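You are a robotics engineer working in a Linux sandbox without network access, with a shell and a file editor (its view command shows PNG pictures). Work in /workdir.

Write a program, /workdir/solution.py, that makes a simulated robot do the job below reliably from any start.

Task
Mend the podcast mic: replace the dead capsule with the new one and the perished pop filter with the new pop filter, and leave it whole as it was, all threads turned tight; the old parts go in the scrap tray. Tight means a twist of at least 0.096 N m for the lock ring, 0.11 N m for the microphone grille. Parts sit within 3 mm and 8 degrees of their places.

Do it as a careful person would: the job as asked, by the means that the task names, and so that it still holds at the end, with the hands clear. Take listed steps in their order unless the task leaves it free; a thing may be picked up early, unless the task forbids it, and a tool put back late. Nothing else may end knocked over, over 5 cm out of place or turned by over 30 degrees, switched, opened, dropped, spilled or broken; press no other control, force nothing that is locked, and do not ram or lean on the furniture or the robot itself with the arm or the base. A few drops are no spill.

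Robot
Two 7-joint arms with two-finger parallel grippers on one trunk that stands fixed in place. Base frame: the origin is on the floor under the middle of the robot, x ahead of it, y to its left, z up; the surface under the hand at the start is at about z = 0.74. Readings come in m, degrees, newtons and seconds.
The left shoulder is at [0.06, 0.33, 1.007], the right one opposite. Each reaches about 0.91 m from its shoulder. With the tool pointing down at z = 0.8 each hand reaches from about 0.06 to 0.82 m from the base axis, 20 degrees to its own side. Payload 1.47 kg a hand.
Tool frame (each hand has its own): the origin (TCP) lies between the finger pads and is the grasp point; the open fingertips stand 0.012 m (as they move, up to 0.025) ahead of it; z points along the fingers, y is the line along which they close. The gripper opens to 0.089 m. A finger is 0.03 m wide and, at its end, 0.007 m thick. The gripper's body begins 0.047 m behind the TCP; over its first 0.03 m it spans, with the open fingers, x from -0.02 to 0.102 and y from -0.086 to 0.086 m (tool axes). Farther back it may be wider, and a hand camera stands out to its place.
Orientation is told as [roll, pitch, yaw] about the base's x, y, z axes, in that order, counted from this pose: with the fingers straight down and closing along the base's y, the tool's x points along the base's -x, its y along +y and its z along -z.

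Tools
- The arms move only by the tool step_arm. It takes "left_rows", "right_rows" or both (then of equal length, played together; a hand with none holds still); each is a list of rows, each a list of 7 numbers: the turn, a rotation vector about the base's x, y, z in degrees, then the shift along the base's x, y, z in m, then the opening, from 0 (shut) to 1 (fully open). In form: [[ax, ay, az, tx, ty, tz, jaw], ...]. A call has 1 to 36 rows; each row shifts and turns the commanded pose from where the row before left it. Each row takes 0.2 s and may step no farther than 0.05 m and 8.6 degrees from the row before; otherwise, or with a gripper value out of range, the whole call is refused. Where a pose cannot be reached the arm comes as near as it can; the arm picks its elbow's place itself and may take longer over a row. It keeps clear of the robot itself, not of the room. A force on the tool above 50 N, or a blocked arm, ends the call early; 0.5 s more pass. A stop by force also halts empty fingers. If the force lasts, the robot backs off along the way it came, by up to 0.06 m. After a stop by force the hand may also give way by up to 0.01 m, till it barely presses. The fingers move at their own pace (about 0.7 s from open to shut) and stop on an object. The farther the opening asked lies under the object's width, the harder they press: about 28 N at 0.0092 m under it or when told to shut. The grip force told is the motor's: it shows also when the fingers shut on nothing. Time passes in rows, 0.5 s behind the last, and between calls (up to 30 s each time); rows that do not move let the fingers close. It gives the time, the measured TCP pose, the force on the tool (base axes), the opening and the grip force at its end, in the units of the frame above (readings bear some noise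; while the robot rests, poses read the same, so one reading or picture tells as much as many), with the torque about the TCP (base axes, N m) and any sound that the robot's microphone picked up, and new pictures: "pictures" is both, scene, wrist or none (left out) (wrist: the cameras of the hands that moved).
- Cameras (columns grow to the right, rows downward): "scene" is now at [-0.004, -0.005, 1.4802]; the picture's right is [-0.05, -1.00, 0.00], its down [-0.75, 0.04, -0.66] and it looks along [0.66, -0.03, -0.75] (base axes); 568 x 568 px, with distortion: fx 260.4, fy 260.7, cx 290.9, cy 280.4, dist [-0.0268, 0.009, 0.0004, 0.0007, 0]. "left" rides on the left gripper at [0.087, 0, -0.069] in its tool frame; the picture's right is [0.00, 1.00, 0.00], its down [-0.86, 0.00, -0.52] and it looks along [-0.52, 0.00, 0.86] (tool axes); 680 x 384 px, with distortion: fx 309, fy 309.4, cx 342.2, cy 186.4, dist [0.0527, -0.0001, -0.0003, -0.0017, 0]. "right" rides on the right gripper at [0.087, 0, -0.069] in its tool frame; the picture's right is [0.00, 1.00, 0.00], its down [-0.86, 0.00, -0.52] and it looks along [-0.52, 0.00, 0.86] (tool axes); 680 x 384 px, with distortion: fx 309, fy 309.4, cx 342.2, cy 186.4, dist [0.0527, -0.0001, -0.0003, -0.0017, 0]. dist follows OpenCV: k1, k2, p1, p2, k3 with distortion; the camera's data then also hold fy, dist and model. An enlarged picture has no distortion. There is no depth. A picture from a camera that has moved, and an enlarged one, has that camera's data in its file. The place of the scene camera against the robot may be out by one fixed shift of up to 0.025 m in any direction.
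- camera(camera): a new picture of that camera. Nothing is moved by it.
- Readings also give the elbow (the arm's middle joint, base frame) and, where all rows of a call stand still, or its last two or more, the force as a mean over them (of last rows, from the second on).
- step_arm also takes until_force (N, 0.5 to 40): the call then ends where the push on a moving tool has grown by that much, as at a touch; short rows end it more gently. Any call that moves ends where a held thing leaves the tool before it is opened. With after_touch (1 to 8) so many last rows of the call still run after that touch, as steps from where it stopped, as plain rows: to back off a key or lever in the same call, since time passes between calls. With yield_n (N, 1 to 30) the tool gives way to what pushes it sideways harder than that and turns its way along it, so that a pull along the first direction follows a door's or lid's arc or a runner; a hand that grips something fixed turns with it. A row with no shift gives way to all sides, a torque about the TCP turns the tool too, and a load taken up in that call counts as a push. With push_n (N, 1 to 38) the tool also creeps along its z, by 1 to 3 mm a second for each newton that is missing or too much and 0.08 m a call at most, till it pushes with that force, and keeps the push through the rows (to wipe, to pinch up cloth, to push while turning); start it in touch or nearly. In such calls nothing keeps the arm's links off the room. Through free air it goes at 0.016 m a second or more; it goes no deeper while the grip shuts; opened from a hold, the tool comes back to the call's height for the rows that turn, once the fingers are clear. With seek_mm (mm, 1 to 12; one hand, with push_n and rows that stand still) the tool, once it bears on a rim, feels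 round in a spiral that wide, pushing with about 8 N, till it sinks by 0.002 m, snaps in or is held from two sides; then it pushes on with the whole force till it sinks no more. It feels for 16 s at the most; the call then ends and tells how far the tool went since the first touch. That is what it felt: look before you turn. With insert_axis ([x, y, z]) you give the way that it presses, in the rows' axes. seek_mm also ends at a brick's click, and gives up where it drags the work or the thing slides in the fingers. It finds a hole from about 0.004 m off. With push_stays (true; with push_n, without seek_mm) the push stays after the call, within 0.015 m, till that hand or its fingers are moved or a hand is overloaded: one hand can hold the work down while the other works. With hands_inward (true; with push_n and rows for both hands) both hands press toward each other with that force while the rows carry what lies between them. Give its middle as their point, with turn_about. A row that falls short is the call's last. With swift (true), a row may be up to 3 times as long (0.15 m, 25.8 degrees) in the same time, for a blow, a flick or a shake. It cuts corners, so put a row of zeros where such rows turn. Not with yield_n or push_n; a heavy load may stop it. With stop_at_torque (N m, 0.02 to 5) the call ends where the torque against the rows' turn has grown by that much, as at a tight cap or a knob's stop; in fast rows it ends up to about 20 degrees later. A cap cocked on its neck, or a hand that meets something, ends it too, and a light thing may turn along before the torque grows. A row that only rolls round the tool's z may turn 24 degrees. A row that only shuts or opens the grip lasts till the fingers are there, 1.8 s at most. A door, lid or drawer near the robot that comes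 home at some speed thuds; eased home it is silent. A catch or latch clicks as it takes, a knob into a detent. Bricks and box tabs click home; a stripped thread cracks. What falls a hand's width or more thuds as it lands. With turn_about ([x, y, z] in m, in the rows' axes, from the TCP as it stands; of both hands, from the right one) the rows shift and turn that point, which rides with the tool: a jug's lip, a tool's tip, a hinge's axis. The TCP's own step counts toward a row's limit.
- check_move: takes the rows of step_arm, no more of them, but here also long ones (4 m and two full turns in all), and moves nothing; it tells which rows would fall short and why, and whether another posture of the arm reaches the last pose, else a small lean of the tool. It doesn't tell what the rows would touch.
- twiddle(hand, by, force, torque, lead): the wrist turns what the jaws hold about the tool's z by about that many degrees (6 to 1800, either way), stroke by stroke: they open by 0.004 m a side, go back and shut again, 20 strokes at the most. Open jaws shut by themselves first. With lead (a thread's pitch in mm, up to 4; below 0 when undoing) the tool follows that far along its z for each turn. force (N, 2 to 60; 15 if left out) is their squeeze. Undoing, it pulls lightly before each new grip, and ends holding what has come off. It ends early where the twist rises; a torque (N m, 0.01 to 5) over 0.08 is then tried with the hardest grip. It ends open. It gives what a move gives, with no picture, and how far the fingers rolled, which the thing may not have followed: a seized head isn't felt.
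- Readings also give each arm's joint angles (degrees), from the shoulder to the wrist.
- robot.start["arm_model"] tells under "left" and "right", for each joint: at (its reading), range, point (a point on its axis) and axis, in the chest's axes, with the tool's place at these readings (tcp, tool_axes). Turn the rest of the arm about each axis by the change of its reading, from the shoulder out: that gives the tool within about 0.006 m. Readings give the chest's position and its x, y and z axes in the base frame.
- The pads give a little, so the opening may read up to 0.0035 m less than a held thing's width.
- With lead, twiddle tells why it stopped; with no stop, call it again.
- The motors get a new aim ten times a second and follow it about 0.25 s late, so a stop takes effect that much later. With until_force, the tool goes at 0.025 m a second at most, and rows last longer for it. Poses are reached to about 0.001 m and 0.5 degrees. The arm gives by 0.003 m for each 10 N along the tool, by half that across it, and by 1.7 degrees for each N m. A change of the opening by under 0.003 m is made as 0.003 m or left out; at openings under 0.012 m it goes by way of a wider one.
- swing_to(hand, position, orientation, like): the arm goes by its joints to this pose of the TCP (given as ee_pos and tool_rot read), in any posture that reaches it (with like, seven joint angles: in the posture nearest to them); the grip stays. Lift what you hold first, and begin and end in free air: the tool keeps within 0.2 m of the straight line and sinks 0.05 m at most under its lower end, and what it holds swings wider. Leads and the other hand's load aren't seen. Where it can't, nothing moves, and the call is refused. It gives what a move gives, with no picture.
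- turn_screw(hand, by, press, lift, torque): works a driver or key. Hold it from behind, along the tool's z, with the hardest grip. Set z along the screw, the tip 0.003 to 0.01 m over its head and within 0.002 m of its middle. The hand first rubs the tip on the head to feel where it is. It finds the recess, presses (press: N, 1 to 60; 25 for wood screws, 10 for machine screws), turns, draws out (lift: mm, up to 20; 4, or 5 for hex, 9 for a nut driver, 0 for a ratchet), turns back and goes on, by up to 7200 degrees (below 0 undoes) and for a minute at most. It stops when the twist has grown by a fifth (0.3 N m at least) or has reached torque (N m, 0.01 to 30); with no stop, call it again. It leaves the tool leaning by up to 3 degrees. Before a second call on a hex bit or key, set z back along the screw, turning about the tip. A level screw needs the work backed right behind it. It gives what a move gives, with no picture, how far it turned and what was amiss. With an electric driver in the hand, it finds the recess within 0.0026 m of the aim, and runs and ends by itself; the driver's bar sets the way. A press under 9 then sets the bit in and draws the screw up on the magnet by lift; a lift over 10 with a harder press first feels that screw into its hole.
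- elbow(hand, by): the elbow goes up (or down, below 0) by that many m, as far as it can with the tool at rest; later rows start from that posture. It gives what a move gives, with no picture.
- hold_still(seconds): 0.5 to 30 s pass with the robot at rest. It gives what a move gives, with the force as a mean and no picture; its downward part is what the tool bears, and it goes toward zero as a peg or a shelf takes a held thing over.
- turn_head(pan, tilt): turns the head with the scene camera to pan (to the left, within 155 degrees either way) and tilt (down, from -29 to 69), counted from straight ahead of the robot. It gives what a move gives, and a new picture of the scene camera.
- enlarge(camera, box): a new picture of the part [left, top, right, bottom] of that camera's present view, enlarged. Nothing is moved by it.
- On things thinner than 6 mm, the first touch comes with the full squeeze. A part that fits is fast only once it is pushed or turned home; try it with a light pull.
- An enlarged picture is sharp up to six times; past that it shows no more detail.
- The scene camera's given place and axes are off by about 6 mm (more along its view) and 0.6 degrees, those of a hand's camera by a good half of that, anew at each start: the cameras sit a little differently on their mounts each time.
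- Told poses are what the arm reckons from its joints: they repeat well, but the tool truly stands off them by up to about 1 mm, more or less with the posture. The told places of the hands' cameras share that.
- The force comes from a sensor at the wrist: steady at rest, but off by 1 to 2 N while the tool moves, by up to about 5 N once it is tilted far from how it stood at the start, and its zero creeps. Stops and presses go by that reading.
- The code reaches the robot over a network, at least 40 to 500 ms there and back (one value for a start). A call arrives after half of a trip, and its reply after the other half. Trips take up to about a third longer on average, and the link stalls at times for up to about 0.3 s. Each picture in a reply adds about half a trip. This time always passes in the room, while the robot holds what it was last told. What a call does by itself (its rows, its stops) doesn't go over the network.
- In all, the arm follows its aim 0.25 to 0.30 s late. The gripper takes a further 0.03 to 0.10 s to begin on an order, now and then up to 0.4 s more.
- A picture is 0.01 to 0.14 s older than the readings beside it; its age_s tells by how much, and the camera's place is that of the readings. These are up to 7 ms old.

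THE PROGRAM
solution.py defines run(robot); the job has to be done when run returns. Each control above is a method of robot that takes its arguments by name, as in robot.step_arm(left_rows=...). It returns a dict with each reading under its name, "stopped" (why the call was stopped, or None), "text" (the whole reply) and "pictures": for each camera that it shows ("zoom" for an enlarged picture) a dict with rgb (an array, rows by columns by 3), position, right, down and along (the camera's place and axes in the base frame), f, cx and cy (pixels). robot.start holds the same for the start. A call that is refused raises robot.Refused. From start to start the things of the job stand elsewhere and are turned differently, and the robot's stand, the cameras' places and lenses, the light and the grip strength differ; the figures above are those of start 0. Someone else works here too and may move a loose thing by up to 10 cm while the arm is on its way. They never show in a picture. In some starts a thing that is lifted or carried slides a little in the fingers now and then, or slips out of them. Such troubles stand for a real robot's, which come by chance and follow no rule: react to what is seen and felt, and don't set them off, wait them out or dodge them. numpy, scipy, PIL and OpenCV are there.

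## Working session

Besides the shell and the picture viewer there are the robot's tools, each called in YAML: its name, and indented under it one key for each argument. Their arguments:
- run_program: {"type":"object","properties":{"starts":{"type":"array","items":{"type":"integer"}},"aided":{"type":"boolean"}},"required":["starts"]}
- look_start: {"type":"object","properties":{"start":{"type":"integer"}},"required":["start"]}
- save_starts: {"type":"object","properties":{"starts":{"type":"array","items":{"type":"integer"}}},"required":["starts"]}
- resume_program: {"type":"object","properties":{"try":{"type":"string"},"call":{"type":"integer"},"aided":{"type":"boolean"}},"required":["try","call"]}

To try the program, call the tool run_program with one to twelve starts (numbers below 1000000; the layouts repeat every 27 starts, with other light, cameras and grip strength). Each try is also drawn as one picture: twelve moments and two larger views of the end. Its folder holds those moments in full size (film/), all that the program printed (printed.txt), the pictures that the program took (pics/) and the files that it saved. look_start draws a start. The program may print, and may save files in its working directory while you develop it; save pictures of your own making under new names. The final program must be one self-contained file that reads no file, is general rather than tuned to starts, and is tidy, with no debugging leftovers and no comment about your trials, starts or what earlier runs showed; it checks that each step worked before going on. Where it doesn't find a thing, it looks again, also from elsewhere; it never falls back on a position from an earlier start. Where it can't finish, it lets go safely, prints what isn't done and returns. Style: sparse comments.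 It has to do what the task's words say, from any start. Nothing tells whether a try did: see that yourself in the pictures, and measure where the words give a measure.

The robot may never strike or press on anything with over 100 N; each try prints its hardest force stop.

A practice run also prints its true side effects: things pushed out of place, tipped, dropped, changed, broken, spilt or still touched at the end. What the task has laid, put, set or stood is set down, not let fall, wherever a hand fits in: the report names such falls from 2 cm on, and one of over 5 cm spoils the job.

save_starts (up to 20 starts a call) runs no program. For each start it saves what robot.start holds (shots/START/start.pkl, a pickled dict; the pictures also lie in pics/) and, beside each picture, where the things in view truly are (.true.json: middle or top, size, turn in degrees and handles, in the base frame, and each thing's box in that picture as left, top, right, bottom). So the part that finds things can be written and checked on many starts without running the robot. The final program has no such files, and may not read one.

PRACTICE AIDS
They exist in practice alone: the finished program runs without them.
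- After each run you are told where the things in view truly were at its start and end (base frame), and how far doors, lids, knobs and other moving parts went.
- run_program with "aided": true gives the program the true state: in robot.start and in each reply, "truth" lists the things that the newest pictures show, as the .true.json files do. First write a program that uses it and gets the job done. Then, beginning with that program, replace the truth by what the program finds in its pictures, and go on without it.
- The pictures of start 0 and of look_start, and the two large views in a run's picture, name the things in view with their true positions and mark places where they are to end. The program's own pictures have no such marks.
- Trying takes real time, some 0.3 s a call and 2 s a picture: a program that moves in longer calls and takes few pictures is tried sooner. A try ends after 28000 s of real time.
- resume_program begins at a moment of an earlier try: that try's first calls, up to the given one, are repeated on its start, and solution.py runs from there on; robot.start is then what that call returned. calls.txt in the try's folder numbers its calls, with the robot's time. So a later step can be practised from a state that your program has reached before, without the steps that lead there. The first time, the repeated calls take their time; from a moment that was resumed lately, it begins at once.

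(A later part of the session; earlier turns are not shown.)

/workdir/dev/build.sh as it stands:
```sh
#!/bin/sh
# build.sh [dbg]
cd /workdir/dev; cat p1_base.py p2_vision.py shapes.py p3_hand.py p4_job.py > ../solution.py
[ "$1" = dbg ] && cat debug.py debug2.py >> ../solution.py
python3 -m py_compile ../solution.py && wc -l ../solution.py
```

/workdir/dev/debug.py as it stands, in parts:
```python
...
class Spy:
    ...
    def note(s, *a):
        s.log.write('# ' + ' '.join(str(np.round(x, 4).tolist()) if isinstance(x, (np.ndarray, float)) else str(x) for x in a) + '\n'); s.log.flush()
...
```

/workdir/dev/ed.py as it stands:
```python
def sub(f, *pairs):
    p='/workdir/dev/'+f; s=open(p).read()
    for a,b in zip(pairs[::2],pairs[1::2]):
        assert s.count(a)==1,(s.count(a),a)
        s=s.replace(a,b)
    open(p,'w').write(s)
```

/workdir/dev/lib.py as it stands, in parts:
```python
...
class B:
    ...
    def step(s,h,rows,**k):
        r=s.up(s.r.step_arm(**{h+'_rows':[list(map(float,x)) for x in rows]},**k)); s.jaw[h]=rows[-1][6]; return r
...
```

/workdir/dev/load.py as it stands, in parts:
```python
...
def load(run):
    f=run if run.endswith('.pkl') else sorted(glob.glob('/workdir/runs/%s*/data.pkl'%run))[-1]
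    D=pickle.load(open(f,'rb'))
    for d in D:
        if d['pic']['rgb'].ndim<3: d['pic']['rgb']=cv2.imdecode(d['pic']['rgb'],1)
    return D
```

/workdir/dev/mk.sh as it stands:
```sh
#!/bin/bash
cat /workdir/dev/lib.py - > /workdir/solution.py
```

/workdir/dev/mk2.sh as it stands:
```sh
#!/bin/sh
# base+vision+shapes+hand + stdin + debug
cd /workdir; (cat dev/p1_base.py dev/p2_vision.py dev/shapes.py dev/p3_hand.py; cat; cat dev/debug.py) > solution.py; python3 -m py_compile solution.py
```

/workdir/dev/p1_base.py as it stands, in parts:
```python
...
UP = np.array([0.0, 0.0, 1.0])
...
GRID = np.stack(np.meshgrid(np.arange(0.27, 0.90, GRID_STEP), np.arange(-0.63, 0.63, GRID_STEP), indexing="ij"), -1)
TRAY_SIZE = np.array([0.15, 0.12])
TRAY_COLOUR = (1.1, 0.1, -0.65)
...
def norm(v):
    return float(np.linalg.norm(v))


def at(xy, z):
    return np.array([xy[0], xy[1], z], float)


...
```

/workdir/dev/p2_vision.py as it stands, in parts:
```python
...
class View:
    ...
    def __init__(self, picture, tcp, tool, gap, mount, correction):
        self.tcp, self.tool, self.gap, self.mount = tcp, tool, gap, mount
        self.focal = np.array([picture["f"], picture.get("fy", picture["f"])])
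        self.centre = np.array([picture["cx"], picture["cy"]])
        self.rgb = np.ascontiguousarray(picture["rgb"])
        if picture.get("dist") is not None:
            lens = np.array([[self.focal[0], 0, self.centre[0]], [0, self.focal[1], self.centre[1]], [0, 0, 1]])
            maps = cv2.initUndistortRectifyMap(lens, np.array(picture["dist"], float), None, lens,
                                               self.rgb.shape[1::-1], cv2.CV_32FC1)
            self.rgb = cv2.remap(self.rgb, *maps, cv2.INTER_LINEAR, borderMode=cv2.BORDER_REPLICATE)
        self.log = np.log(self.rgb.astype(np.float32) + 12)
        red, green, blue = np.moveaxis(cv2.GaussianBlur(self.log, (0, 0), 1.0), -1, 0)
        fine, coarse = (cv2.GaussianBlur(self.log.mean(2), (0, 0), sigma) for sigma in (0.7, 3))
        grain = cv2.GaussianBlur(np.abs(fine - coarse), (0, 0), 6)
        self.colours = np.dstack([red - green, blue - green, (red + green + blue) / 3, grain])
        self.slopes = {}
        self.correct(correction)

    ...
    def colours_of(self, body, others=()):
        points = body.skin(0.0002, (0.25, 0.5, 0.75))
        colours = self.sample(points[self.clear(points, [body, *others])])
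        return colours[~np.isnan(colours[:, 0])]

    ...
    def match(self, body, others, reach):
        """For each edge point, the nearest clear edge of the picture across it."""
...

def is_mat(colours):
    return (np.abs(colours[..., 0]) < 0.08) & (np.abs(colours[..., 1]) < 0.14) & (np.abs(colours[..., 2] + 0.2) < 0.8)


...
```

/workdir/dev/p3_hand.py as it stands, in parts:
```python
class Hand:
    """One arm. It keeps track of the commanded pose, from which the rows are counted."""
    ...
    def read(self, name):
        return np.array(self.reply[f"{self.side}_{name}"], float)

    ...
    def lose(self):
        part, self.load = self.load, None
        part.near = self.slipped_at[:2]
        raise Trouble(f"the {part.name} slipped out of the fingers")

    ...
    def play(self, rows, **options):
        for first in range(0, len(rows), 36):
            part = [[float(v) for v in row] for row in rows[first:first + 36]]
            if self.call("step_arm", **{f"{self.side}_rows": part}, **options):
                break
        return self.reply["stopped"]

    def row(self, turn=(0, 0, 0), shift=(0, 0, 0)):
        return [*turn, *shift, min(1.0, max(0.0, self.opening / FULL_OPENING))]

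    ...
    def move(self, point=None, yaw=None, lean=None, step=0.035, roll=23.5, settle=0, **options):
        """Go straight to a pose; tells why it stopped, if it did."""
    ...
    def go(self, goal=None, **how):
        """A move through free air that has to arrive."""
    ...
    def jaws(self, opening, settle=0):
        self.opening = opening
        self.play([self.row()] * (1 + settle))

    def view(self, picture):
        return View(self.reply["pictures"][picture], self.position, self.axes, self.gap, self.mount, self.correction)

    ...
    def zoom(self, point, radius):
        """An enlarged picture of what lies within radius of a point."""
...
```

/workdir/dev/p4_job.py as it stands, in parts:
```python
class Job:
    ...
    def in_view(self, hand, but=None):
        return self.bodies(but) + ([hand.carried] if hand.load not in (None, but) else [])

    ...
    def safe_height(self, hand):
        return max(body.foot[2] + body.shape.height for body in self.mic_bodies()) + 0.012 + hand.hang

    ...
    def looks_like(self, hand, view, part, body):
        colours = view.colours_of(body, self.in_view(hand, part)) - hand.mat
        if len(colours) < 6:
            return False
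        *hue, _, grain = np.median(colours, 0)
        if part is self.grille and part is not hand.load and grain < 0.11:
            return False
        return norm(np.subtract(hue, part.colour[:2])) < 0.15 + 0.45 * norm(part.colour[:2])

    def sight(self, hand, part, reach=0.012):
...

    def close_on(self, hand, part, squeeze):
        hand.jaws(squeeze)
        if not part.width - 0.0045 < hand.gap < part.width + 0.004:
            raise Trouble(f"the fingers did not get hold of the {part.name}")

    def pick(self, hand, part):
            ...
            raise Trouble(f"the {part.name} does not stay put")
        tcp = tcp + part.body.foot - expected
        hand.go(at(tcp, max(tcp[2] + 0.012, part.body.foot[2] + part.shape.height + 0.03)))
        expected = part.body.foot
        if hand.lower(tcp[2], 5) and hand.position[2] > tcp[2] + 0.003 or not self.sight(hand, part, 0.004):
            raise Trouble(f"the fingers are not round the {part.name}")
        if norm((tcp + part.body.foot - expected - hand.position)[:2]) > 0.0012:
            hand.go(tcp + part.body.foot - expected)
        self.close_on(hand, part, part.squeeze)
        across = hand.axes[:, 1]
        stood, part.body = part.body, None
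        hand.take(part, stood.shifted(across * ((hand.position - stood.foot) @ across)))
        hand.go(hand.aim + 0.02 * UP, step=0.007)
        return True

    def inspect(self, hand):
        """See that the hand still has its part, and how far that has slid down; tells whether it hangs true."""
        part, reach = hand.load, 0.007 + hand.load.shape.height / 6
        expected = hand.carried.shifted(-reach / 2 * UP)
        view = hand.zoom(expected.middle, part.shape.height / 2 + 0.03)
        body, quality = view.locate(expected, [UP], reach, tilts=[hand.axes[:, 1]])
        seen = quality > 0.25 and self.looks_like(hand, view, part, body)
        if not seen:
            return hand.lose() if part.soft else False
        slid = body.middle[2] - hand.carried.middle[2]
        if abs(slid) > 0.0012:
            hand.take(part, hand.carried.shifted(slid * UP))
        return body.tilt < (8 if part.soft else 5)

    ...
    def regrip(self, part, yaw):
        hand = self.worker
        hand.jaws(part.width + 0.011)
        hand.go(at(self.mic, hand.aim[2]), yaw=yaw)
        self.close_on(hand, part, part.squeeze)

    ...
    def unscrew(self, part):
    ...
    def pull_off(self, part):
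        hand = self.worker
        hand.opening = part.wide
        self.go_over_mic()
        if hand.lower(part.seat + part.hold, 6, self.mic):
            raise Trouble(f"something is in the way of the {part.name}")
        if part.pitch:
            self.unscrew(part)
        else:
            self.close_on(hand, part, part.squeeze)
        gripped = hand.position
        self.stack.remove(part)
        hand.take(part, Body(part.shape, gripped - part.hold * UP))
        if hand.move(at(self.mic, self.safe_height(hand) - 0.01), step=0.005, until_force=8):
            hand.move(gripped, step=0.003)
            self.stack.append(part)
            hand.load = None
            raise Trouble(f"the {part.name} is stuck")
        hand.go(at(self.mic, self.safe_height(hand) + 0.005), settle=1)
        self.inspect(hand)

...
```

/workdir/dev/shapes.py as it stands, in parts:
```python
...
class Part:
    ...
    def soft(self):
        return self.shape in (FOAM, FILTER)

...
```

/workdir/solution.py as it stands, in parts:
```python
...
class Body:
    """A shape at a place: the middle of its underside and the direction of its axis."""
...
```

```bash
cd /workdir; grep '^#' runs/045*/log.txt | cut -c1-200
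```

```text
# GRIP [0.6193, 0.0984, 0.8993] [0.1, 0.0, 0.6] 0.0336 4.5 fil ([0.619, 0.098, 0.874], 0, -51.0) cap None
#   up 2.0 None [0.6191, 0.0985, 0.8991] [1.1, -0.6, -4.1] 0.0356 9.4 fil ([0.619, 0.098, 0.874], 0, -51.0) cap None
#   up 3.0 None [0.6191, 0.0985, 0.8992] [1.0, -0.6, -7.4] 0.0356 8.4 fil ([0.619, 0.098, 0.874], 0, -51.0) cap None
#   up 4.0 None [0.6192, 0.0985, 0.8992] [0.9, -0.6, -10.5] 0.0356 8.7 fil ([0.619, 0.098, 0.874], 0, -51.0) cap None
#   light [0.6192, 0.0985, 0.8997] [0.0, -0.1, -0.2] 0.0356 1.2 fil ([0.619, 0.098, 0.874], 0, -51.0) cap None
#   lifted [0.6198, 0.0986, 0.9195] [-0.2, 0.2, -0.1] 0.0349 0.1 fil ([0.619, 0.098, 0.874], 0, -51.0) cap None
#   cross [0.6191, 0.0975, 0.8986] [0.1, -0.2, -0.2] 0.0356 1.3 fil ([0.619, 0.098, 0.874], 0, -51.0) cap None
#   pressed [0.6197, 0.0972, 0.9093] [-0.8, 0.4, 0.7] 0.0144 0.2 fil ([0.619, 0.098, 0.874], 0, -51.0) cap None
# GRIP [0.6187, 0.0984, 0.8998] [-0.3, 0.6, 0.0] 0.0356 12.1 fil ([0.619, 0.098, 0.874], 0, -51.0) cap None
#   up 2.0 None [0.6187, 0.0982, 0.9012] [0.3, -0.4, 0.2] 0.0336 6.3 fil ([0.619, 0.098, 0.875], 0, -51.0) cap None
#   light [0.6187, 0.0983, 0.9014] [0.1, -0.2, -0.1] 0.0336 7.5 fil ([0.619, 0.098, 0.876], 0, -51.0) cap None
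#   lifted [0.6189, 0.0983, 0.9197] [-0.1, -0.2, -0.1] 0.0336 7.6 fil ([0.619, 0.097, 0.894], 0, -51.0) cap None
#   cross [0.6196, 0.0979, 0.8995] [0.9, 0.0, 0.4] 0.036 3.4 fil ([0.619, 0.098, 0.874], 0, -51.0) cap None
#   pressed [0.6195, 0.0982, 0.9091] [-0.6, -0.1, 0.8] 0.0136 0.1 fil ([0.62, 0.098, 0.874], 0, -51.0) cap None
# GRIP [0.6192, 0.0983, 0.899] [-0.3, 0.0, 0.3] 0.0336 4.8 fil ([0.621, 0.098, 0.874], 0, -49.0) cap None
#   up 2.0 None [0.6192, 0.0981, 0.9013] [0.1, -0.3, 0.0] 0.0336 4.7 fil ([0.621, 0.098, 0.877], 0, -49.0) cap None
#   light [0.6192, 0.0981, 0.9011] [0.0, -0.4, 0.1] 0.0336 4.9 fil ([0.621, 0.098, 0.876], 0, -49.0) cap None
#   lifted [0.6199, 0.0983, 0.9192] [0.0, -0.1, -0.1] 0.0336 5.0 fil ([0.621, 0.098, 0.894], 0, -49.0) cap None
#   cross [0.62, 0.098, 0.8994] [-0.3, 0.1, 0.7] 0.0349 0.8 fil ([0.62, 0.098, 0.874], 0, -50.0) cap None
#   pressed [0.6196, 0.0985, 0.9068] [-0.5, 0.2, 1.4] 0.0136 0.1 fil ([0.619, 0.098, 0.873], 0, -50.0) cap None
# GRIP [0.6194, 0.0978, 0.9001] [-0.1, -0.3, 0.2] 0.0336 3.4 fil ([0.62, 0.097, 0.874], 0, -50.0) cap None
#   up 2.0 None [0.6197, 0.0979, 0.9012] [0.2, 0.1, 0.0] 0.0336 4.0 fil ([0.62, 0.097, 0.876], 0, -50.0) cap None
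#   light [0.6197, 0.0979, 0.9011] [0.1, 0.0, 0.0] 0.0336 4.3 fil ([0.62, 0.097, 0.875], 0, -50.0) cap None
#   lifted [0.6198, 0.0981, 0.9192] [0.2, -0.3, -0.1] 0.0336 4.1 fil ([0.62, 0.097, 0.894], 0, -50.0) cap None
#   cross [0.6194, 0.098, 0.8992] [0.0, 0.0, -0.1] 0.0349 1.2 fil ([0.619, 0.097, 0.874], 0, -50.0) cap None
#   pressed [0.6201, 0.0986, 0.9061] [0.2, -0.1, 1.7] 0.0136 0.1 fil ([0.62, 0.097, 0.873], 0, -50.0) cap None
# GRIP [0.6188, 0.098, 0.8997] [-0.3, -0.2, 0.1] 0.0336 4.2 fil ([0.619, 0.098, 0.874], 0, -50.0) cap None
#   up 2.0 None [0.619, 0.0978, 0.9008] [-0.3, -0.3, 0.3] 0.0336 4.6 fil ([0.619, 0.098, 0.876], 0, -50.0) cap None
#   light [0.619, 0.0978, 0.9007] [-0.3, -0.3, 0.3] 0.0336 4.5 fil ([0.619, 0.098, 0.875], 0, -50.0) cap None
#   lifted [0.6191, 0.098, 0.9194] [-0.1, -0.4, -0.3] 0.0336 4.5 fil ([0.619, 0.098, 0.894], 0, -50.0) cap None
#   cross [0.6191, 0.0979, 0.8993] [0.5, -0.1, 0.0] 0.0351 0.6 fil ([0.619, 0.097, 0.874], 0, -51.0) cap None
#   pressed [0.6195, 0.098, 0.9057] [0.2, -0.2, 1.8] 0.014 0.4 fil ([0.619, 0.097, 0.873], 0, -51.0) cap None
# GRIP [0.6191, 0.0975, 0.8988] [0.3, -0.4, 0.4] 0.0336 3.7 fil ([0.619, 0.097, 0.874], 0, -51.0) cap None
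#   up 2.0 None [0.619, 0.0977, 0.9009] [0.2, -0.7, 0.0] 0.0336 4.3 fil ([0.619, 0.097, 0.877], 0, -51.0) cap None
#   light [0.619, 0.0977, 0.9007] [0.3, -0.6, 0.0] 0.0336 3.6 fil ([0.619, 0.097, 0.876], 0, -51.0) cap None
#   lifted [0.6186, 0.0982, 0.9188] [0.1, -0.6, 0.1] 0.0336 3.8 fil ([0.619, 0.097, 0.895], 0, -51.0) cap None
#   cross [0.6192, 0.0978, 0.899] [0.1, -0.5, 0.0] 0.0344 0.5 fil ([0.618, 0.097, 0.874], 0, -51.0) cap None
#   pressed [0.6196, 0.0977, 0.9059] [-0.3, 0.2, 1.5] 0.0144 0.2 fil ([0.618, 0.097, 0.873], 0, -51.0) cap None
# GRIP [0.619, 0.0981, 0.9] [0.2, -0.2, 0.1] 0.034 5.5 fil ([0.619, 0.097, 0.874], 0, -51.0) cap None
#   up 2.0 None [0.6191, 0.0983, 0.9012] [0.2, 0.0, -0.1] 0.034 5.8 fil ([0.619, 0.097, 0.876], 0, -51.0) cap None
#   light [0.6191, 0.0983, 0.9011] [0.0, 0.0, -0.1] 0.034 4.8 fil ([0.619, 0.097, 0.875], 0, -51.0) cap None
#   lifted [0.6187, 0.0981, 0.9192] [0.3, -0.4, 0.2] 0.034 5.5 fil ([0.619, 0.097, 0.894], 0, -51.0) cap None
#   cross [0.6188, 0.0982, 0.899] [0.1, -0.2, 0.3] 0.0351 1.1 fil ([0.619, 0.097, 0.874], 0, -51.0) cap None
#   pressed [0.6191, 0.098, 0.9059] [-0.6, 0.3, 1.8] 0.014 0.0 fil ([0.619, 0.097, 0.873], 0, -51.0) cap None
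```

```bash
cd /workdir/dev; ./mk2.sh <<'EOF'


def run(robot):
    T=robot.truth; h=Hand(robot,'left'); m=np.array([0.6192,0.0981]); h.opening=0.045; y0=h.yaw
    def state(tag,pic=True):
        if pic: h.zoom(h.position-0.02*UP,0.03)
        g=lambda n:(T[n]['centre'],T[n]['tilt'],T[n]['yaw']) if n in robot.now else None
        robot.note(tag,h.position,h.read('ft_force'),h.gap,h.read('gripper_force'),'fil',g('perished pop filter'),'cap',g('resonator cap'))
    z=0.899
    for rep in range(5):
        h.go(at(m,z),step=0.01,yaw=y0+17*rep)
        h.jaws(0.0346); state('light',False); h.jaws(0.045)
        h.jaws(0.020); state('GRIP')
        for k in range(4):
            h.play([h.row()]); state('   wait',False)
        h.jaws(0.045)
EOF
echo ok
```

```text
ok
```

resume_program:
  try: "038_start1"
  call: 83
  aided: true

```text
start 1: the program ran to its end; ended at 207 s after 51 calls; force stops 0; side effects: none; picture: runs/046_start1/film.png
truly, at the start (base frame, m): podcast mic middle [0.619, 0.098, 0.795], turned -51.0 degrees; new capsule middle [0.586, -0.088, 0.765], turned -32.0 degrees; new pop filter middle [0.535, -0.211, 0.755], turned 72.0 degrees; foam windshield middle [0.619, 0.098, 0.875], turned -51.0 degrees; microphone grille middle [0.619, 0.098, 0.86], turned -51.0 degrees; scrap top [0.531, 0.336, 0.744], turned -70.0 degrees; spares board middle [0.559, -0.231, 0.745], turned -89.0 degrees; scrap tray middle [0.531, 0.336, 0.752], turned -70.0 degrees
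truly, at the end (base frame, m): podcast mic middle [0.619, 0.098, 0.795], turned -51.0 degrees; new capsule middle [0.586, -0.088, 0.765], turned -32.0 degrees; new pop filter middle [0.535, -0.211, 0.755], turned 72.0 degrees; foam windshield middle [0.483, 0.065, 0.768], turned -50.0 degrees; lock ring middle [0.619, 0.098, 0.855], turned -51.0 degrees; microphone grille middle [0.498, 0.168, 0.773], turned 149.0 degrees; perished pop filter middle [0.619, 0.098, 0.874], turned -51.0 degrees; microphone leaflet middle [0.836, -0.025, 0.873], turned -90.0 degrees; scrap tray middle [0.531, 0.336, 0.752], turned -70.0 degrees; spares board middle [0.559, -0.231, 0.745], turned -89.0 degrees; purple synth plug middle [0.928, 0.278, 0.749], turned -90.0 degrees; purple synth plug middle [0.928, 0.315, 0.749], turned -90.0 degrees; pink synth plug middle [0.928, 0.352, 0.749], turned -90.0 degrees
t 207 calls 52 cpu 1
```

```bash
cd /workdir; grep '^#' runs/046*/log.txt | cut -c1-200
```

```text
# light [0.6188, 0.0985, 0.8992] [0.1, 0.0, 0.4] 0.0356 2.2 fil ([0.619, 0.098, 0.874], 0, -51.0) cap None
# GRIP [0.6188, 0.0984, 0.8992] [0.2, -0.1, 0.2] 0.0349 24.4 fil ([0.619, 0.098, 0.874], 0, -51.0) cap None
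#    wait [0.6188, 0.0985, 0.8993] [-0.2, -0.4, 0.8] 0.0332 24.6 fil ([0.619, 0.098, 0.874], 0, -51.0) cap None
#    wait [0.6188, 0.0985, 0.8993] [-0.1, 0.0, 0.7] 0.0332 25.3 fil ([0.619, 0.098, 0.874], 0, -51.0) cap None
#    wait [0.6188, 0.0986, 0.8993] [0.0, 0.1, 0.5] 0.0328 25.5 fil ([0.619, 0.098, 0.874], 0, -51.0) cap None
#    wait [0.6188, 0.0985, 0.8993] [-0.2, -0.1, 0.3] 0.0332 24.8 fil ([0.619, 0.098, 0.874], 0, -51.0) cap None
# light [0.6199, 0.0983, 0.8993] [-0.1, -0.1, -0.1] 0.0372 0.1 fil ([0.619, 0.098, 0.874], 0, -51.0) cap None
# GRIP [0.6199, 0.0982, 0.8994] [0.2, -0.2, 0.1] 0.0332 24.9 fil ([0.619, 0.097, 0.874], 0, -51.0) cap None
#    wait [0.6199, 0.0983, 0.8994] [0.2, -0.1, 0.1] 0.0332 25.1 fil ([0.619, 0.098, 0.874], 0, -51.0) cap None
#    wait [0.6199, 0.0983, 0.8994] [0.2, -0.1, 0.1] 0.0332 25.1 fil ([0.619, 0.098, 0.874], 0, -51.0) cap None
#    wait [0.6199, 0.0983, 0.8993] [0.2, -0.1, 0.2] 0.0332 24.9 fil ([0.619, 0.098, 0.874], 0, -51.0) cap None
#    wait [0.6199, 0.0983, 0.8993] [0.2, -0.1, 0.0] 0.0332 24.9 fil ([0.619, 0.098, 0.874], 0, -51.0) cap None
# light [0.6201, 0.0979, 0.8993] [-0.1, -0.4, 0.2] 0.0344 0.7 fil ([0.62, 0.097, 0.874], 0, -51.0) cap None
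# GRIP [0.6202, 0.098, 0.8994] [0.1, -0.4, 0.2] 0.0332 24.9 fil ([0.62, 0.097, 0.874], 0, -51.0) cap None
#    wait [0.6201, 0.098, 0.8994] [0.3, -0.4, 0.2] 0.0332 24.7 fil ([0.62, 0.097, 0.874], 0, -51.0) cap None
#    wait [0.6202, 0.0979, 0.8994] [0.1, -0.5, 0.4] 0.0332 25.3 fil ([0.62, 0.097, 0.874], 0, -51.0) cap None
#    wait [0.6202, 0.0979, 0.8993] [0.2, -0.4, 0.2] 0.0332 24.8 fil ([0.62, 0.097, 0.874], 0, -51.0) cap None
#    wait [0.6202, 0.098, 0.8993] [0.2, -0.3, 0.3] 0.0332 24.8 fil ([0.62, 0.097, 0.874], 0, -51.0) cap None
# light [0.6199, 0.0981, 0.8991] [-0.2, 0.0, 0.4] 0.0349 0.8 fil ([0.619, 0.097, 0.874], 0, -51.0) cap None
# GRIP [0.6199, 0.098, 0.8992] [-0.2, -0.4, 0.6] 0.0332 24.8 fil ([0.619, 0.097, 0.874], 0, -51.0) cap None
#    wait [0.6199, 0.098, 0.8992] [-0.2, -0.6, 0.5] 0.0332 24.6 fil ([0.619, 0.097, 0.874], 0, -51.0) cap None
#    wait [0.6199, 0.098, 0.8992] [-0.2, -0.6, 0.5] 0.0332 24.7 fil ([0.619, 0.097, 0.874], 0, -51.0) cap None
#    wait [0.6199, 0.098, 0.8992] [-0.2, -0.6, 0.5] 0.0332 25.5 fil ([0.619, 0.097, 0.874], 0, -51.0) cap None
#    wait [0.6199, 0.098, 0.8992] [-0.1, -0.3, 0.6] 0.0332 24.1 fil ([0.619, 0.097, 0.874], 0, -51.0) cap None
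# light [0.6196, 0.0982, 0.8992] [0.0, -0.2, 0.0] 0.0349 0.4 fil ([0.619, 0.098, 0.874], 0, -51.0) cap None
# GRIP [0.6196, 0.0981, 0.8993] [-0.1, -0.3, 0.1] 0.0332 25.2 fil ([0.619, 0.098, 0.874], 0, -51.0) cap None
#    wait [0.6196, 0.0981, 0.8993] [-0.1, -0.4, 0.2] 0.0332 25.0 fil ([0.619, 0.098, 0.874], 0, -51.0) cap None
#    wait [0.6196, 0.0981, 0.8993] [0.0, -0.3, 0.1] 0.0332 24.9 fil ([0.619, 0.098, 0.874], 0, -51.0) cap None
#    wait [0.6196, 0.0981, 0.8993] [0.0, -0.3, 0.2] 0.0332 24.7 fil ([0.619, 0.098, 0.874], 0, -51.0) cap None
#    wait [0.6196, 0.0981, 0.8993] [-0.1, -0.3, 0.1] 0.0332 25.2 fil ([0.619, 0.098, 0.874], 0, -51.0) cap None
```

```bash
cd /workdir
python3 - <<'EOF'
import re,glob,numpy as np,collections
nom={"foam windshield":(0.33,-1.1),"grille":(0.08,0.05),"perished pop filter":(0.3,-0.28),"resonator cap":(0.09,0.03),"lock ring":(0.08,0.04),"damping ring":(-0.5,-0.39),"dead capsule":(0.13,0.03),"new capsule":(0.47,-1.0),"new pop filter":(-0.36,0.45)}
R=collections.defaultdict(list)
for f in sorted(glob.glob('runs/03[2-8]*/log.txt')):
    mat=None
    for l in open(f):
        if l.startswith('# SURVEY'):
            mat=np.array(eval(re.findall(r'\[[^\]]*\]',l)[-1]))[:3]
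        m=re.match(r'# (SIGHT|INSPECT|ONMIC) ([a-z ]+?) (True|False|None|-?\d).*col(\[[^\]]*\])',l)
        if m and mat is not None:
            c=np.array(eval(m[4]))[:3]; raw=c+mat
            k=min(2.5,(1-12/np.exp(mat[2]))/max(0.05,1-12/np.exp(raw[2])))
            R[m[2],m[1]].append((c,raw[:2]*k-mat[:2]))
for (n,k),v in sorted(R.items()):
    h=np.array(nom[n])
    print(n,k,' '.join('(%.2f %.2f|%.1f a%d s%.1f)'%(*b,c[2],np.degrees(np.arccos(b@h/np.linalg.norm(b)/np.linalg.norm(h))),np.linalg.norm(b)/np.linalg.norm(h)) for c,b in v[::max(1,len(v)//5)]))
EOF
```

```text
damping ring INSPECT (-0.72 -0.76|-1.4 a8 s1.6) (-0.75 -0.77|-1.4 a7 s1.7) (-0.80 -0.78|-1.5 a6 s1.8) (-0.82 -0.87|-1.5 a8 s1.9)
damping ring SIGHT (-0.57 -0.53|-1.2 a5 s1.2) (-0.74 -0.72|-1.5 a6 s1.6)
dead capsule INSPECT (0.19 0.00|-1.8 a12 s1.4) (0.14 0.15|-1.9 a33 s1.5) (0.21 -0.07|-1.7 a31 s1.7) (0.09 0.05|-1.8 a16 s0.8)
dead capsule SIGHT (0.19 -0.02|-0.9 a20 s1.5) (0.26 -0.09|-1.2 a31 s2.1)
foam windshield INSPECT (0.40 -0.74|-0.9 a11 s0.7) (0.33 -0.61|-0.4 a11 s0.6) (0.45 -0.99|-1.0 a7 s0.9) (0.38 -0.98|-0.7 a4 s0.9) (0.43 -1.04|-0.9 a5 s1.0) (0.39 -1.01|-0.7 a4 s0.9)
foam windshield SIGHT (0.37 -1.22|-0.5 a0 s1.1) (0.37 -1.11|-0.5 a1 s1.0) (0.38 -1.13|-0.6 a1 s1.0)
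grille INSPECT (0.19 -0.09|-1.2 a56 s2.2) (0.15 -0.09|-1.0 a64 s1.9) (0.18 -0.10|-1.2 a60 s2.2) (0.16 -0.11|-1.0 a66 s2.1) (0.18 -0.08|-1.1 a54 s2.1) (0.16 -0.07|-1.0 a55 s1.8)
grille SIGHT (0.11 -0.02|-0.6 a43 s1.2) (0.11 -0.02|-0.5 a42 s1.2) (0.11 -0.01|-0.5 a35 s1.1)
lock ring INSPECT (0.11 -0.08|-0.7 a61 s1.5) (0.15 -0.10|-0.6 a60 s2.1) (0.11 -0.08|-0.8 a63 s1.6) (0.08 -0.06|-0.6 a62 s1.0)
lock ring SIGHT (0.05 -0.07|-0.7 a77 s1.0) (0.07 -0.07|-0.7 a71 s1.0)
new capsule INSPECT (0.18 -0.16|-0.9 a22 s0.2) (0.18 -0.18|-0.9 a20 s0.2) (0.19 -0.17|-1.0 a22 s0.2) (0.18 -0.18|-0.9 a20 s0.2) (0.21 -0.17|-0.9 a26 s0.2)
new capsule SIGHT (0.38 -0.67|-0.7 a4 s0.7) (0.23 -0.42|-0.7 a3 s0.4) (0.26 -0.49|-0.8 a2 s0.5) (0.23 -0.45|-0.8 a2 s0.5) (0.24 -0.41|-0.8 a4 s0.4)
perished pop filter INSPECT (0.54 -0.44|-1.4 a3 s1.7) (0.69 -0.22|-1.6 a25 s1.8) (0.51 -0.45|-1.3 a1 s1.7) (0.67 -0.28|-1.6 a20 s1.8)
perished pop filter SIGHT (0.62 -0.51|-1.4 a3 s2.0) (0.40 -0.38|-0.6 a0 s1.3)
resonator cap INSPECT (0.14 -0.09|-0.9 a49 s1.8) (0.19 -0.15|-1.2 a55 s2.6) (0.16 -0.09|-0.9 a47 s1.9) (0.13 -0.04|-0.6 a37 s1.5)
resonator cap ONMIC (0.21 -0.11|-1.4 a45 s2.5)
resonator cap SIGHT (0.12 -0.05|-0.6 a40 s1.4) (0.15 -0.06|-0.6 a38 s1.7)
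```

```bash
cd /workdir/dev; cat > /tmp/e2.py <<'EOF'
from ed import sub
sub('p4_job.py',
'''        colours = view.colours_of(body, self.in_view(hand, part)) - hand.mat
        if len(colours) < 6:
            return False
        *hue, _, grain = np.median(colours, 0)
        if part is self.grille and part is not hand.load and grain < 0.11:
            return False
        return norm(np.subtract(hue, part.colour[:2])) < 0.15 + 0.45 * norm(part.colour[:2])
''','''        colours = view.colours_of(body, self.in_view(hand, part))
        if len(colours) < 6:
            return False
        colour = np.median(colours, 0)
        return same_hue(colour, hand.mat, part.colour) and (part is not self.grille or colour[3] > 0.11)
''',
'''        seen = quality > 0.25 and self.looks_like(hand, view, part, body)
        if not seen:
            return hand.lose() if part.soft else False
''','''        if part.soft and not (quality > 0.4 and self.looks_like(hand, view, part, body)):
            hand.lose()
        if quality < 0.4:
            return False
''',
'''        if part.pitch:
            self.unscrew(part)
        else:
            self.close_on(hand, part, part.squeeze)
''','''        if part is self.old_filter:  # a hard squeeze frees its rim; only a light grip leaves the cap behind
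            hand.jaws(0.02, settle=3)
            hand.move(hand.aim + 0.003 * UP, step=0.001)
        if part.pitch:
            self.unscrew(part)
        else:
            self.close_on(hand, part)
''',
'''        if hand.move(at(self.mic, self.safe_height(hand) - 0.01), step=0.005, until_force=8):
''','''        guard = {} if part.soft else {"until_force": 8}
        if hand.move(at(self.mic, self.safe_height(hand) - 0.01), step=0.005, **guard):
''',
'''    def close_on(self, hand, part, squeeze):
        hand.jaws(squeeze)
''','''    def close_on(self, hand, part):
        hand.jaws(part.squeeze)
        if hand.gap > part.width + 0.0015:
            hand.jaws(part.squeeze)
''',
'''        self.close_on(hand, part, part.squeeze)
        across''','''        self.close_on(hand, part)
        across''',
'''yaw=yaw)
        self.close_on(hand, part, part.squeeze)''','''yaw=yaw)
        self.close_on(hand, part)''')
sub('p2_vision.py',
'''def is_mat(colours):''','''def same_hue(colour, mat, wanted):
    """Whether a colour as sampled, be it in deep shade, is the wanted one."""
    shade = (1 - BLACK / np.exp(mat[2])) / max(0.35, 1 - BLACK / np.exp(colour[2]))
    hue, wanted = shade * colour[:2] - mat[:2], np.array(wanted[:2])
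    along = hue @ wanted / (wanted @ wanted)
    return norm(hue - wanted) < 0.22 or 0.25 < along < 2.5 and along * norm(wanted) > 0.82 * norm(hue)


def is_mat(colours):''',
'np.float32) + 12)','np.float32) + BLACK)')
sub('p1_base.py','TRAY_SIZE =','BLACK = 12\nTRAY_SIZE =')
EOF
PYTHONPATH=. python3 /tmp/e2.py && ./build.sh dbg
```

```text
1281 ../solution.py
```

```bash
cd /workdir/dev; cat >> debug2.py <<'EOF'
_STATES = {}
def _b2(b): return None if b is None else (b.foot.tolist(), b.axis.tolist())
def _state(j):
    return dict(mic=None if j.mic is None else np.array(j.mic).tolist(), tray=j.tray and (float(j.tray[0]), j.tray[1].tolist(), j.tray[2].tolist()), worker=j.worker and j.worker.side,
        free=np.packbits(j.free).tobytes(), stack=[p.name for p in j.stack], parts={p.name: (_b2(p.body), None if p.near is None else list(p.near)) for p in j.parts},
        hands=[dict(correction=h.correction.tolist(), mat=None if h.mat is None else h.mat.tolist(), resting=h.resting, load=h.load and h.load.name, held=_b2(h.held) if h.load else None, opening=float(h.opening)) for h in j.hands])
_att2 = Job.attempt
def _attempt2(self, step, *a):
    _STATES[SPY.n - 1] = (step.__name__, [p.name for p in a], _state(self)); _pickle.dump(_STATES, open('states.pkl', 'wb'))
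    return _att2(self, step, *a)
Job.attempt = _attempt2
EOF
cat > res.py <<'EOF'
"""res.py RUN CALL : append a resume harness (state saved at that call) to solution.py"""
import sys,glob,pickle,zlib,base64
S=pickle.load(open(sorted(glob.glob('/workdir/runs/%s*/states.pkl'%sys.argv[1]))[-1],'rb'))
if len(sys.argv)<3: print({k:v[:2] for k,v in S.items()}); sys.exit()
s=S[int(sys.argv[2])]
open('/workdir/solution.py','a').write('''
import zlib as _z, base64 as _64
_STEP, _ARGS, _S = _pickle.loads(_z.decompress(_64.b64decode(%r)))
_steps = Job.steps
def _rsteps(j):
    P = {p.name: p for p in j.parts}; B = lambda p, b: b and Body(p.shape, np.array(b[0]), np.array(b[1]))
    j.mic = np.array(_S['mic']); j.tray = _S['tray'] and tuple(np.array(v) for v in _S['tray']); j.worker = j.left if _S['worker'] == 'left' else j.right
    j.free = np.unpackbits(np.frombuffer(_S['free'], np.uint8))[:j.free.size].reshape(j.free.shape) > 0
    j.stack = [P[n] for n in _S['stack']]
    for n, (b, near) in _S['parts'].items(): P[n].body = B(P[n], b); P[n].near = None if near is None else np.array(near)
    for h, d in zip(j.hands, _S['hands']):
        h.correction = np.array(d['correction']); h.mat = np.array(d['mat']); h.resting = d['resting']; h.opening = d['opening']
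        h.load = d['load'] and P[d['load']]; h.held = B(h.load, d['held']); h.slipped_at = h.position
    steps = _steps(j); i = [(s[1].__name__, [p.name for p in s[2:]]) for s in steps].index((_STEP, _ARGS))
    return steps[i:i + %d]
Job.steps = _rsteps
'''%(base64.b64encode(zlib.compress(pickle.dumps(s))).decode(), int(sys.argv[3]) if len(sys.argv)>3 else 99))
print(s[:2])
EOF
sed -i 's/_b2(b): return None/_b2(b): return None/' debug2.py; ./build.sh dbg
```

```text
1292 ../solution.py
```

run_program:
  starts: [1,0]
  aided: true

```text
start 1: the program ran to its end; ended at 858 s after 462 calls; force stops 0; side effects: none; picture: runs/047_start1/film.png
truly, at the start (base frame, m): podcast mic middle [0.619, 0.098, 0.795], turned -51.0 degrees; new capsule middle [0.586, -0.088, 0.765], turned -32.0 degrees; new pop filter middle [0.535, -0.211, 0.755], turned 72.0 degrees; foam windshield middle [0.619, 0.098, 0.875], turned -51.0 degrees; microphone grille middle [0.619, 0.098, 0.86], turned -51.0 degrees; scrap top [0.531, 0.336, 0.744], turned -70.0 degrees; spares board middle [0.559, -0.231, 0.745], turned -89.0 degrees; scrap tray middle [0.531, 0.336, 0.752], turned -70.0 degrees
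truly, at the end (base frame, m): podcast mic middle [0.619, 0.098, 0.795], turned -51.0 degrees; new capsule middle [0.619, 0.098, 0.855], turned -14.0 degrees; damping ring middle [0.618, 0.097, 0.857], turned -45.0 degrees; new pop filter middle [0.619, 0.097, 0.874], turned 105.0 degrees; foam windshield middle [0.619, 0.098, 0.875], turned -52.0 degrees; lock ring middle [0.619, 0.098, 0.854], turned -93.0 degrees; microphone grille middle [0.619, 0.098, 0.86], turned 127.0 degrees; dead capsule middle [0.531, 0.366, 0.763], turned 26.0 degrees; perished pop filter middle [0.537, 0.317, 0.753], turned -21.0 degrees; scrap top [0.532, 0.336, 0.744], turned -70.0 degrees; scrap tray middle [0.532, 0.336, 0.752], turned -70.0 degrees; spares board middle [0.559, -0.232, 0.745], turned -89.0 degrees
Trouble: the perished pop filter slipped out of the fingers
Trouble: the lock ring does not go onto the mic
Trouble: the fingers are not round the grille
Trouble: the fingers are not round the grille
Trouble: the fingers are not round the grille
The mic is mended.
t 857 calls 463 cpu 47

start 0: the program ran to its end; ended at 145 s after 116 calls; force stops 0; side effects: none; picture: runs/047_start0/film.png
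truly, at the start (base frame, m): podcast mic middle [0.661, -0.014, 0.795], turned -71.0 degrees; new capsule middle [0.551, -0.198, 0.765], turned 117.0 degrees; new pop filter middle [0.596, -0.252, 0.755], turned 33.0 degrees; foam windshield middle [0.661, -0.014, 0.875], turned -71.0 degrees; microphone grille middle [0.661, -0.014, 0.86], turned -71.0 degrees; scrap top [0.673, 0.18, 0.744], turned -112.0 degrees; scrap tray middle [0.673, 0.18, 0.752], turned -112.0 degrees
truly, at the end (base frame, m): podcast mic middle [0.661, -0.014, 0.795], turned -71.0 degrees; new capsule middle [0.551, -0.198, 0.765], turned 117.0 degrees; new pop filter middle [0.596, -0.252, 0.755], turned 33.0 degrees; foam windshield middle [0.661, -0.014, 0.875], turned -71.0 degrees; microphone grille middle [0.661, -0.014, 0.86], turned -71.0 degrees; scrap top [0.673, 0.18, 0.744], turned -112.0 degrees; spares board middle [0.584, -0.331, 0.745], turned -72.0 degrees; red tour t-shirt middle [0.6, 0.651, 0.781], its own corners (two of the hem, then the upper outer ends) [[0.464, 0.695, 0.742], [0.6, 0.669, 0.741], [0.514, 0.574, 0.743], [0.53, 0.73, 0.741]], the middle of its top edge [0.739, 0.642, 0.749], 13% lying open; scrap tray middle [0.673, 0.18, 0.752], turned -112.0 degrees
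Trouble: the mic is not in view
Trouble: the mic is not in view
Trouble: the mic is not in view
Trouble: the mic is not in view
Trouble: the mic is not in view
Trouble: the mic is not in view
Not done: take off the foam windshield; take off the grille; take off the perished pop filter; take off the resonator cap; take off the lock ring; take off the damping ring; take off the dead capsule; scrap the dead capsule; scrap the perished pop filter; fit the new capsule; fit the damping ring; fit the lock ring; fit the resonator cap; fit the new pop filter; fit the grille; fit the foam windshield
t 145 calls 117 cpu 32
```

```bash
cd /workdir; ls; ls dev; wc -l dev/*.py; ls runs | tail -8
```

```text
__pycache__
dev
pics
runs
shots
solution.py
start0
build.sh
debug.py
debug2.py
dsheet.py
ed.py
exp_thread.py
last.py
lg.sh
lib.py
load.py
mk.sh
mk2.sh
off.py
p1_base.py
p2_vision.py
p3_hand.py
p4_job.py
proto.py
res.py
shapes.py
sheet.py
   59 dev/debug.py
   58 dev/debug2.py
   13 dev/dsheet.py
    6 dev/ed.py
   22 dev/exp_thread.py
   14 dev/last.py
   60 dev/lib.py
    7 dev/load.py
   48 dev/off.py
   67 dev/p1_base.py
  345 dev/p2_vision.py
  189 dev/p3_hand.py
  526 dev/p4_job.py
  167 dev/proto.py
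   23 dev/res.py
   48 dev/shapes.py
   16 dev/sheet.py
 1668 total
041_start1
042_start1
043_start1
044_start1
045_start1
046_start1
047_start0
047_start1
```

```bash
cd /workdir/dev; cat p1_base.py; cat shapes.py
```

```text
"""Mend the podcast mic: strip it, scrap the old capsule and pop filter, rebuild it with the new ones."""
from dataclasses import dataclass

import cv2
import numpy as np
from scipy import ndimage
from scipy.optimize import least_squares
from scipy.spatial.transform import Rotation

TABLE = 0.74
BOARD = TABLE + 0.006
TRAY_FLOOR = TABLE + 0.004
FULL_OPENING = 0.089
SHOULDER = {"left": np.array([0.06, 0.33, 1.007]), "right": np.array([0.06, -0.33, 1.007])}
UP = np.array([0.0, 0.0, 1.0])
LEVEL = np.eye(3)[:2]
GRID_STEP = 0.003
GRID = np.stack(np.meshgrid(np.arange(0.27, 0.90, GRID_STEP), np.arange(-0.63, 0.63, GRID_STEP), indexing="ij"), -1)
BLACK = 12
TRAY_SIZE = np.array([0.15, 0.12])
TRAY_COLOUR = (1.1, 0.1, -0.65)


class Trouble(Exception):
    """A step that cannot be done."""


def norm(v):
    return float(np.linalg.norm(v))


def at(xy, z):
    return np.array([xy[0], xy[1], z], float)


def heading(degrees):
    return np.array([np.cos(np.radians(degrees)), np.sin(np.radians(degrees)), 0.0])


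def wrapped(degrees):
    return (degrees + 180.0) % 360.0 - 180.0


def tool_axes(yaw, lean=0.0, roll=0.0):
    """Fingers down, the camera behind them as seen along yaw; lean points them ahead."""
    return Rotation.from_euler("xyz", [roll, -lean, yaw], degrees=True).as_matrix() @ np.diag([-1.0, 1.0, -1.0])


def fingertip(gap):
    """How far the fingertips stand ahead of the TCP."""
    return np.sqrt(0.055**2 - (gap / 2 - 0.009) ** 2) - 0.030


def finger_points(gap, side):
    """Points round one finger, in the tool's axes."""
    tip = fingertip(gap)
    return np.array([(x, side * (gap / 2 + thickness), z)
                     for z in np.linspace(tip, -0.047, 6) for x in (-0.016, 0, 0.016)
                     for thickness in (0, 0.008 + 0.45 * (tip - z))])


def gripper_points(gap):
    """Points round the fingers, the gripper's body and the wrist, in the tool's axes."""
    body = [(x, y, z) for x in np.linspace(-0.02, 0.102, 6) for y in np.linspace(-0.086, 0.086, 9)
            for z in (-0.047, -0.077) if x < 0.03 or abs(y) < 0.05]
    wrist = [at(0.048 * heading(angle), z) for angle in range(0, 360, 30) for z in (-0.1, -0.14, -0.18)]
    return np.vstack([finger_points(gap, -1), finger_points(gap, 1), body, wrist])


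STAND = Shape((0, 0), (65.5, 0), (65.8, 9.9), (0, 14))
NECK = Shape((0, 0), (14.5, 0), (14.5, 58), (23.6, 86), (0, 86))
HEAD = Shape((11, -9), (23.6, 0), (19.4, 0), (19.3, 6.8), (18.3, 8), (14, 8), (13.9, 23.6), (13, 24.3), (11, 24.1))
FOAM = Shape((0, 0), (27.4, 0), (28.8, 3.8), (28.9, 39.3), (26.4, 48.6), (21.6, 53), (12, 56), (0, 57))
GRILLE = Shape((0, 0), (23.2, 0), (23.2, 12), (22.8, 12.1), (22.8, 56), (21.3, 62), (17.5, 65), (8, 66.7), (0, 67),
               blur=0.001)
FILTER = Shape((0, 0), (17.9, 0), (18, 16.9), (16.8, 18), (0, 18))
LOCK = Shape((14.6, 0), (17.3, 0), (17.5, 20.4), (16.6, 21.2), (11.1, 21.1), (11.2, 17.9), (14.6, 17.9))
DAMPER = Shape((10.9, 0), (13.7, 0), (13.8, 8.4), (13.1, 9), (10.9, 9))
CAP = Shape((0, 0), (13.4, 0), (13.5, 9.5), (12.3, 10.6), (0, 10.6))
CAPSULE = Shape((0, 0), (9.2, 0), (10.4, 1.2), (10.4, 14.2), (13.7, 14.2), (13.8, 16.3), (10.5, 16.6), (10.5, 36.3),
                (8.8, 37.7), (8.3, 37.7), (8.3, 37.6), (0, 37.6))


@dataclass(eq=False)
class Part:
    name: str
    shape: Shape
    colour: tuple      # log of red by green, of blue by green and of brightness, less the mat's
    seat: float        # height of its underside on the mic
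    hold: float        # how far above its underside the TCP grips it
    width: float       # where it is gripped
    squeeze: float     # the opening asked for
    pitch: float = 0.0
    body: Body = None  # where it was last seen, when off the mic
    near: tuple = None  # where to look first, when it has gone missing

    @property
    def soft(self):
        return self.shape in (FOAM, FILTER)

    @property
    def wide(self):
        return 2 * self.shape.radius + 0.016


def parts():
    return (Part("foam windshield", FOAM, (0.33, -1.1, -0.25), 0.846, 0.028, 0.0554, 0.0554),
            Part("grille", GRILLE, (0.08, 0.05, -0.2), 0.826, 0.047, 0.045, 0.039, pitch=0.001),
            Part("perished pop filter", FILTER, (0.3, -0.28, -0.5), 0.865, 0.029, 0.035, 0.0346),
            Part("resonator cap", CAP, (0.09, 0.03, 0.35), 0.8663, 0.0262, 0.0265, 0.021),
            Part("lock ring", LOCK, (0.08, 0.04, -0.35), 0.844, 0.028, 0.034, 0.028, pitch=0.00125),
            Part("damping ring", DAMPER, (-0.5, -0.39, -0.6), 0.8526, 0.0265, 0.0273, 0.022),
            Part("dead capsule", CAPSULE, (0.13, 0.03, -0.85), 0.836, 0.045, 0.0208, 0.014),
            Part("new capsule", CAPSULE, (0.47, -1.0, -0.7), 0.836, 0.045, 0.0208, 0.014),
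            Part("new pop filter", FILTER, (-0.36, 0.45, -0.5), 0.865, 0.029, 0.035, 0.0346))
```

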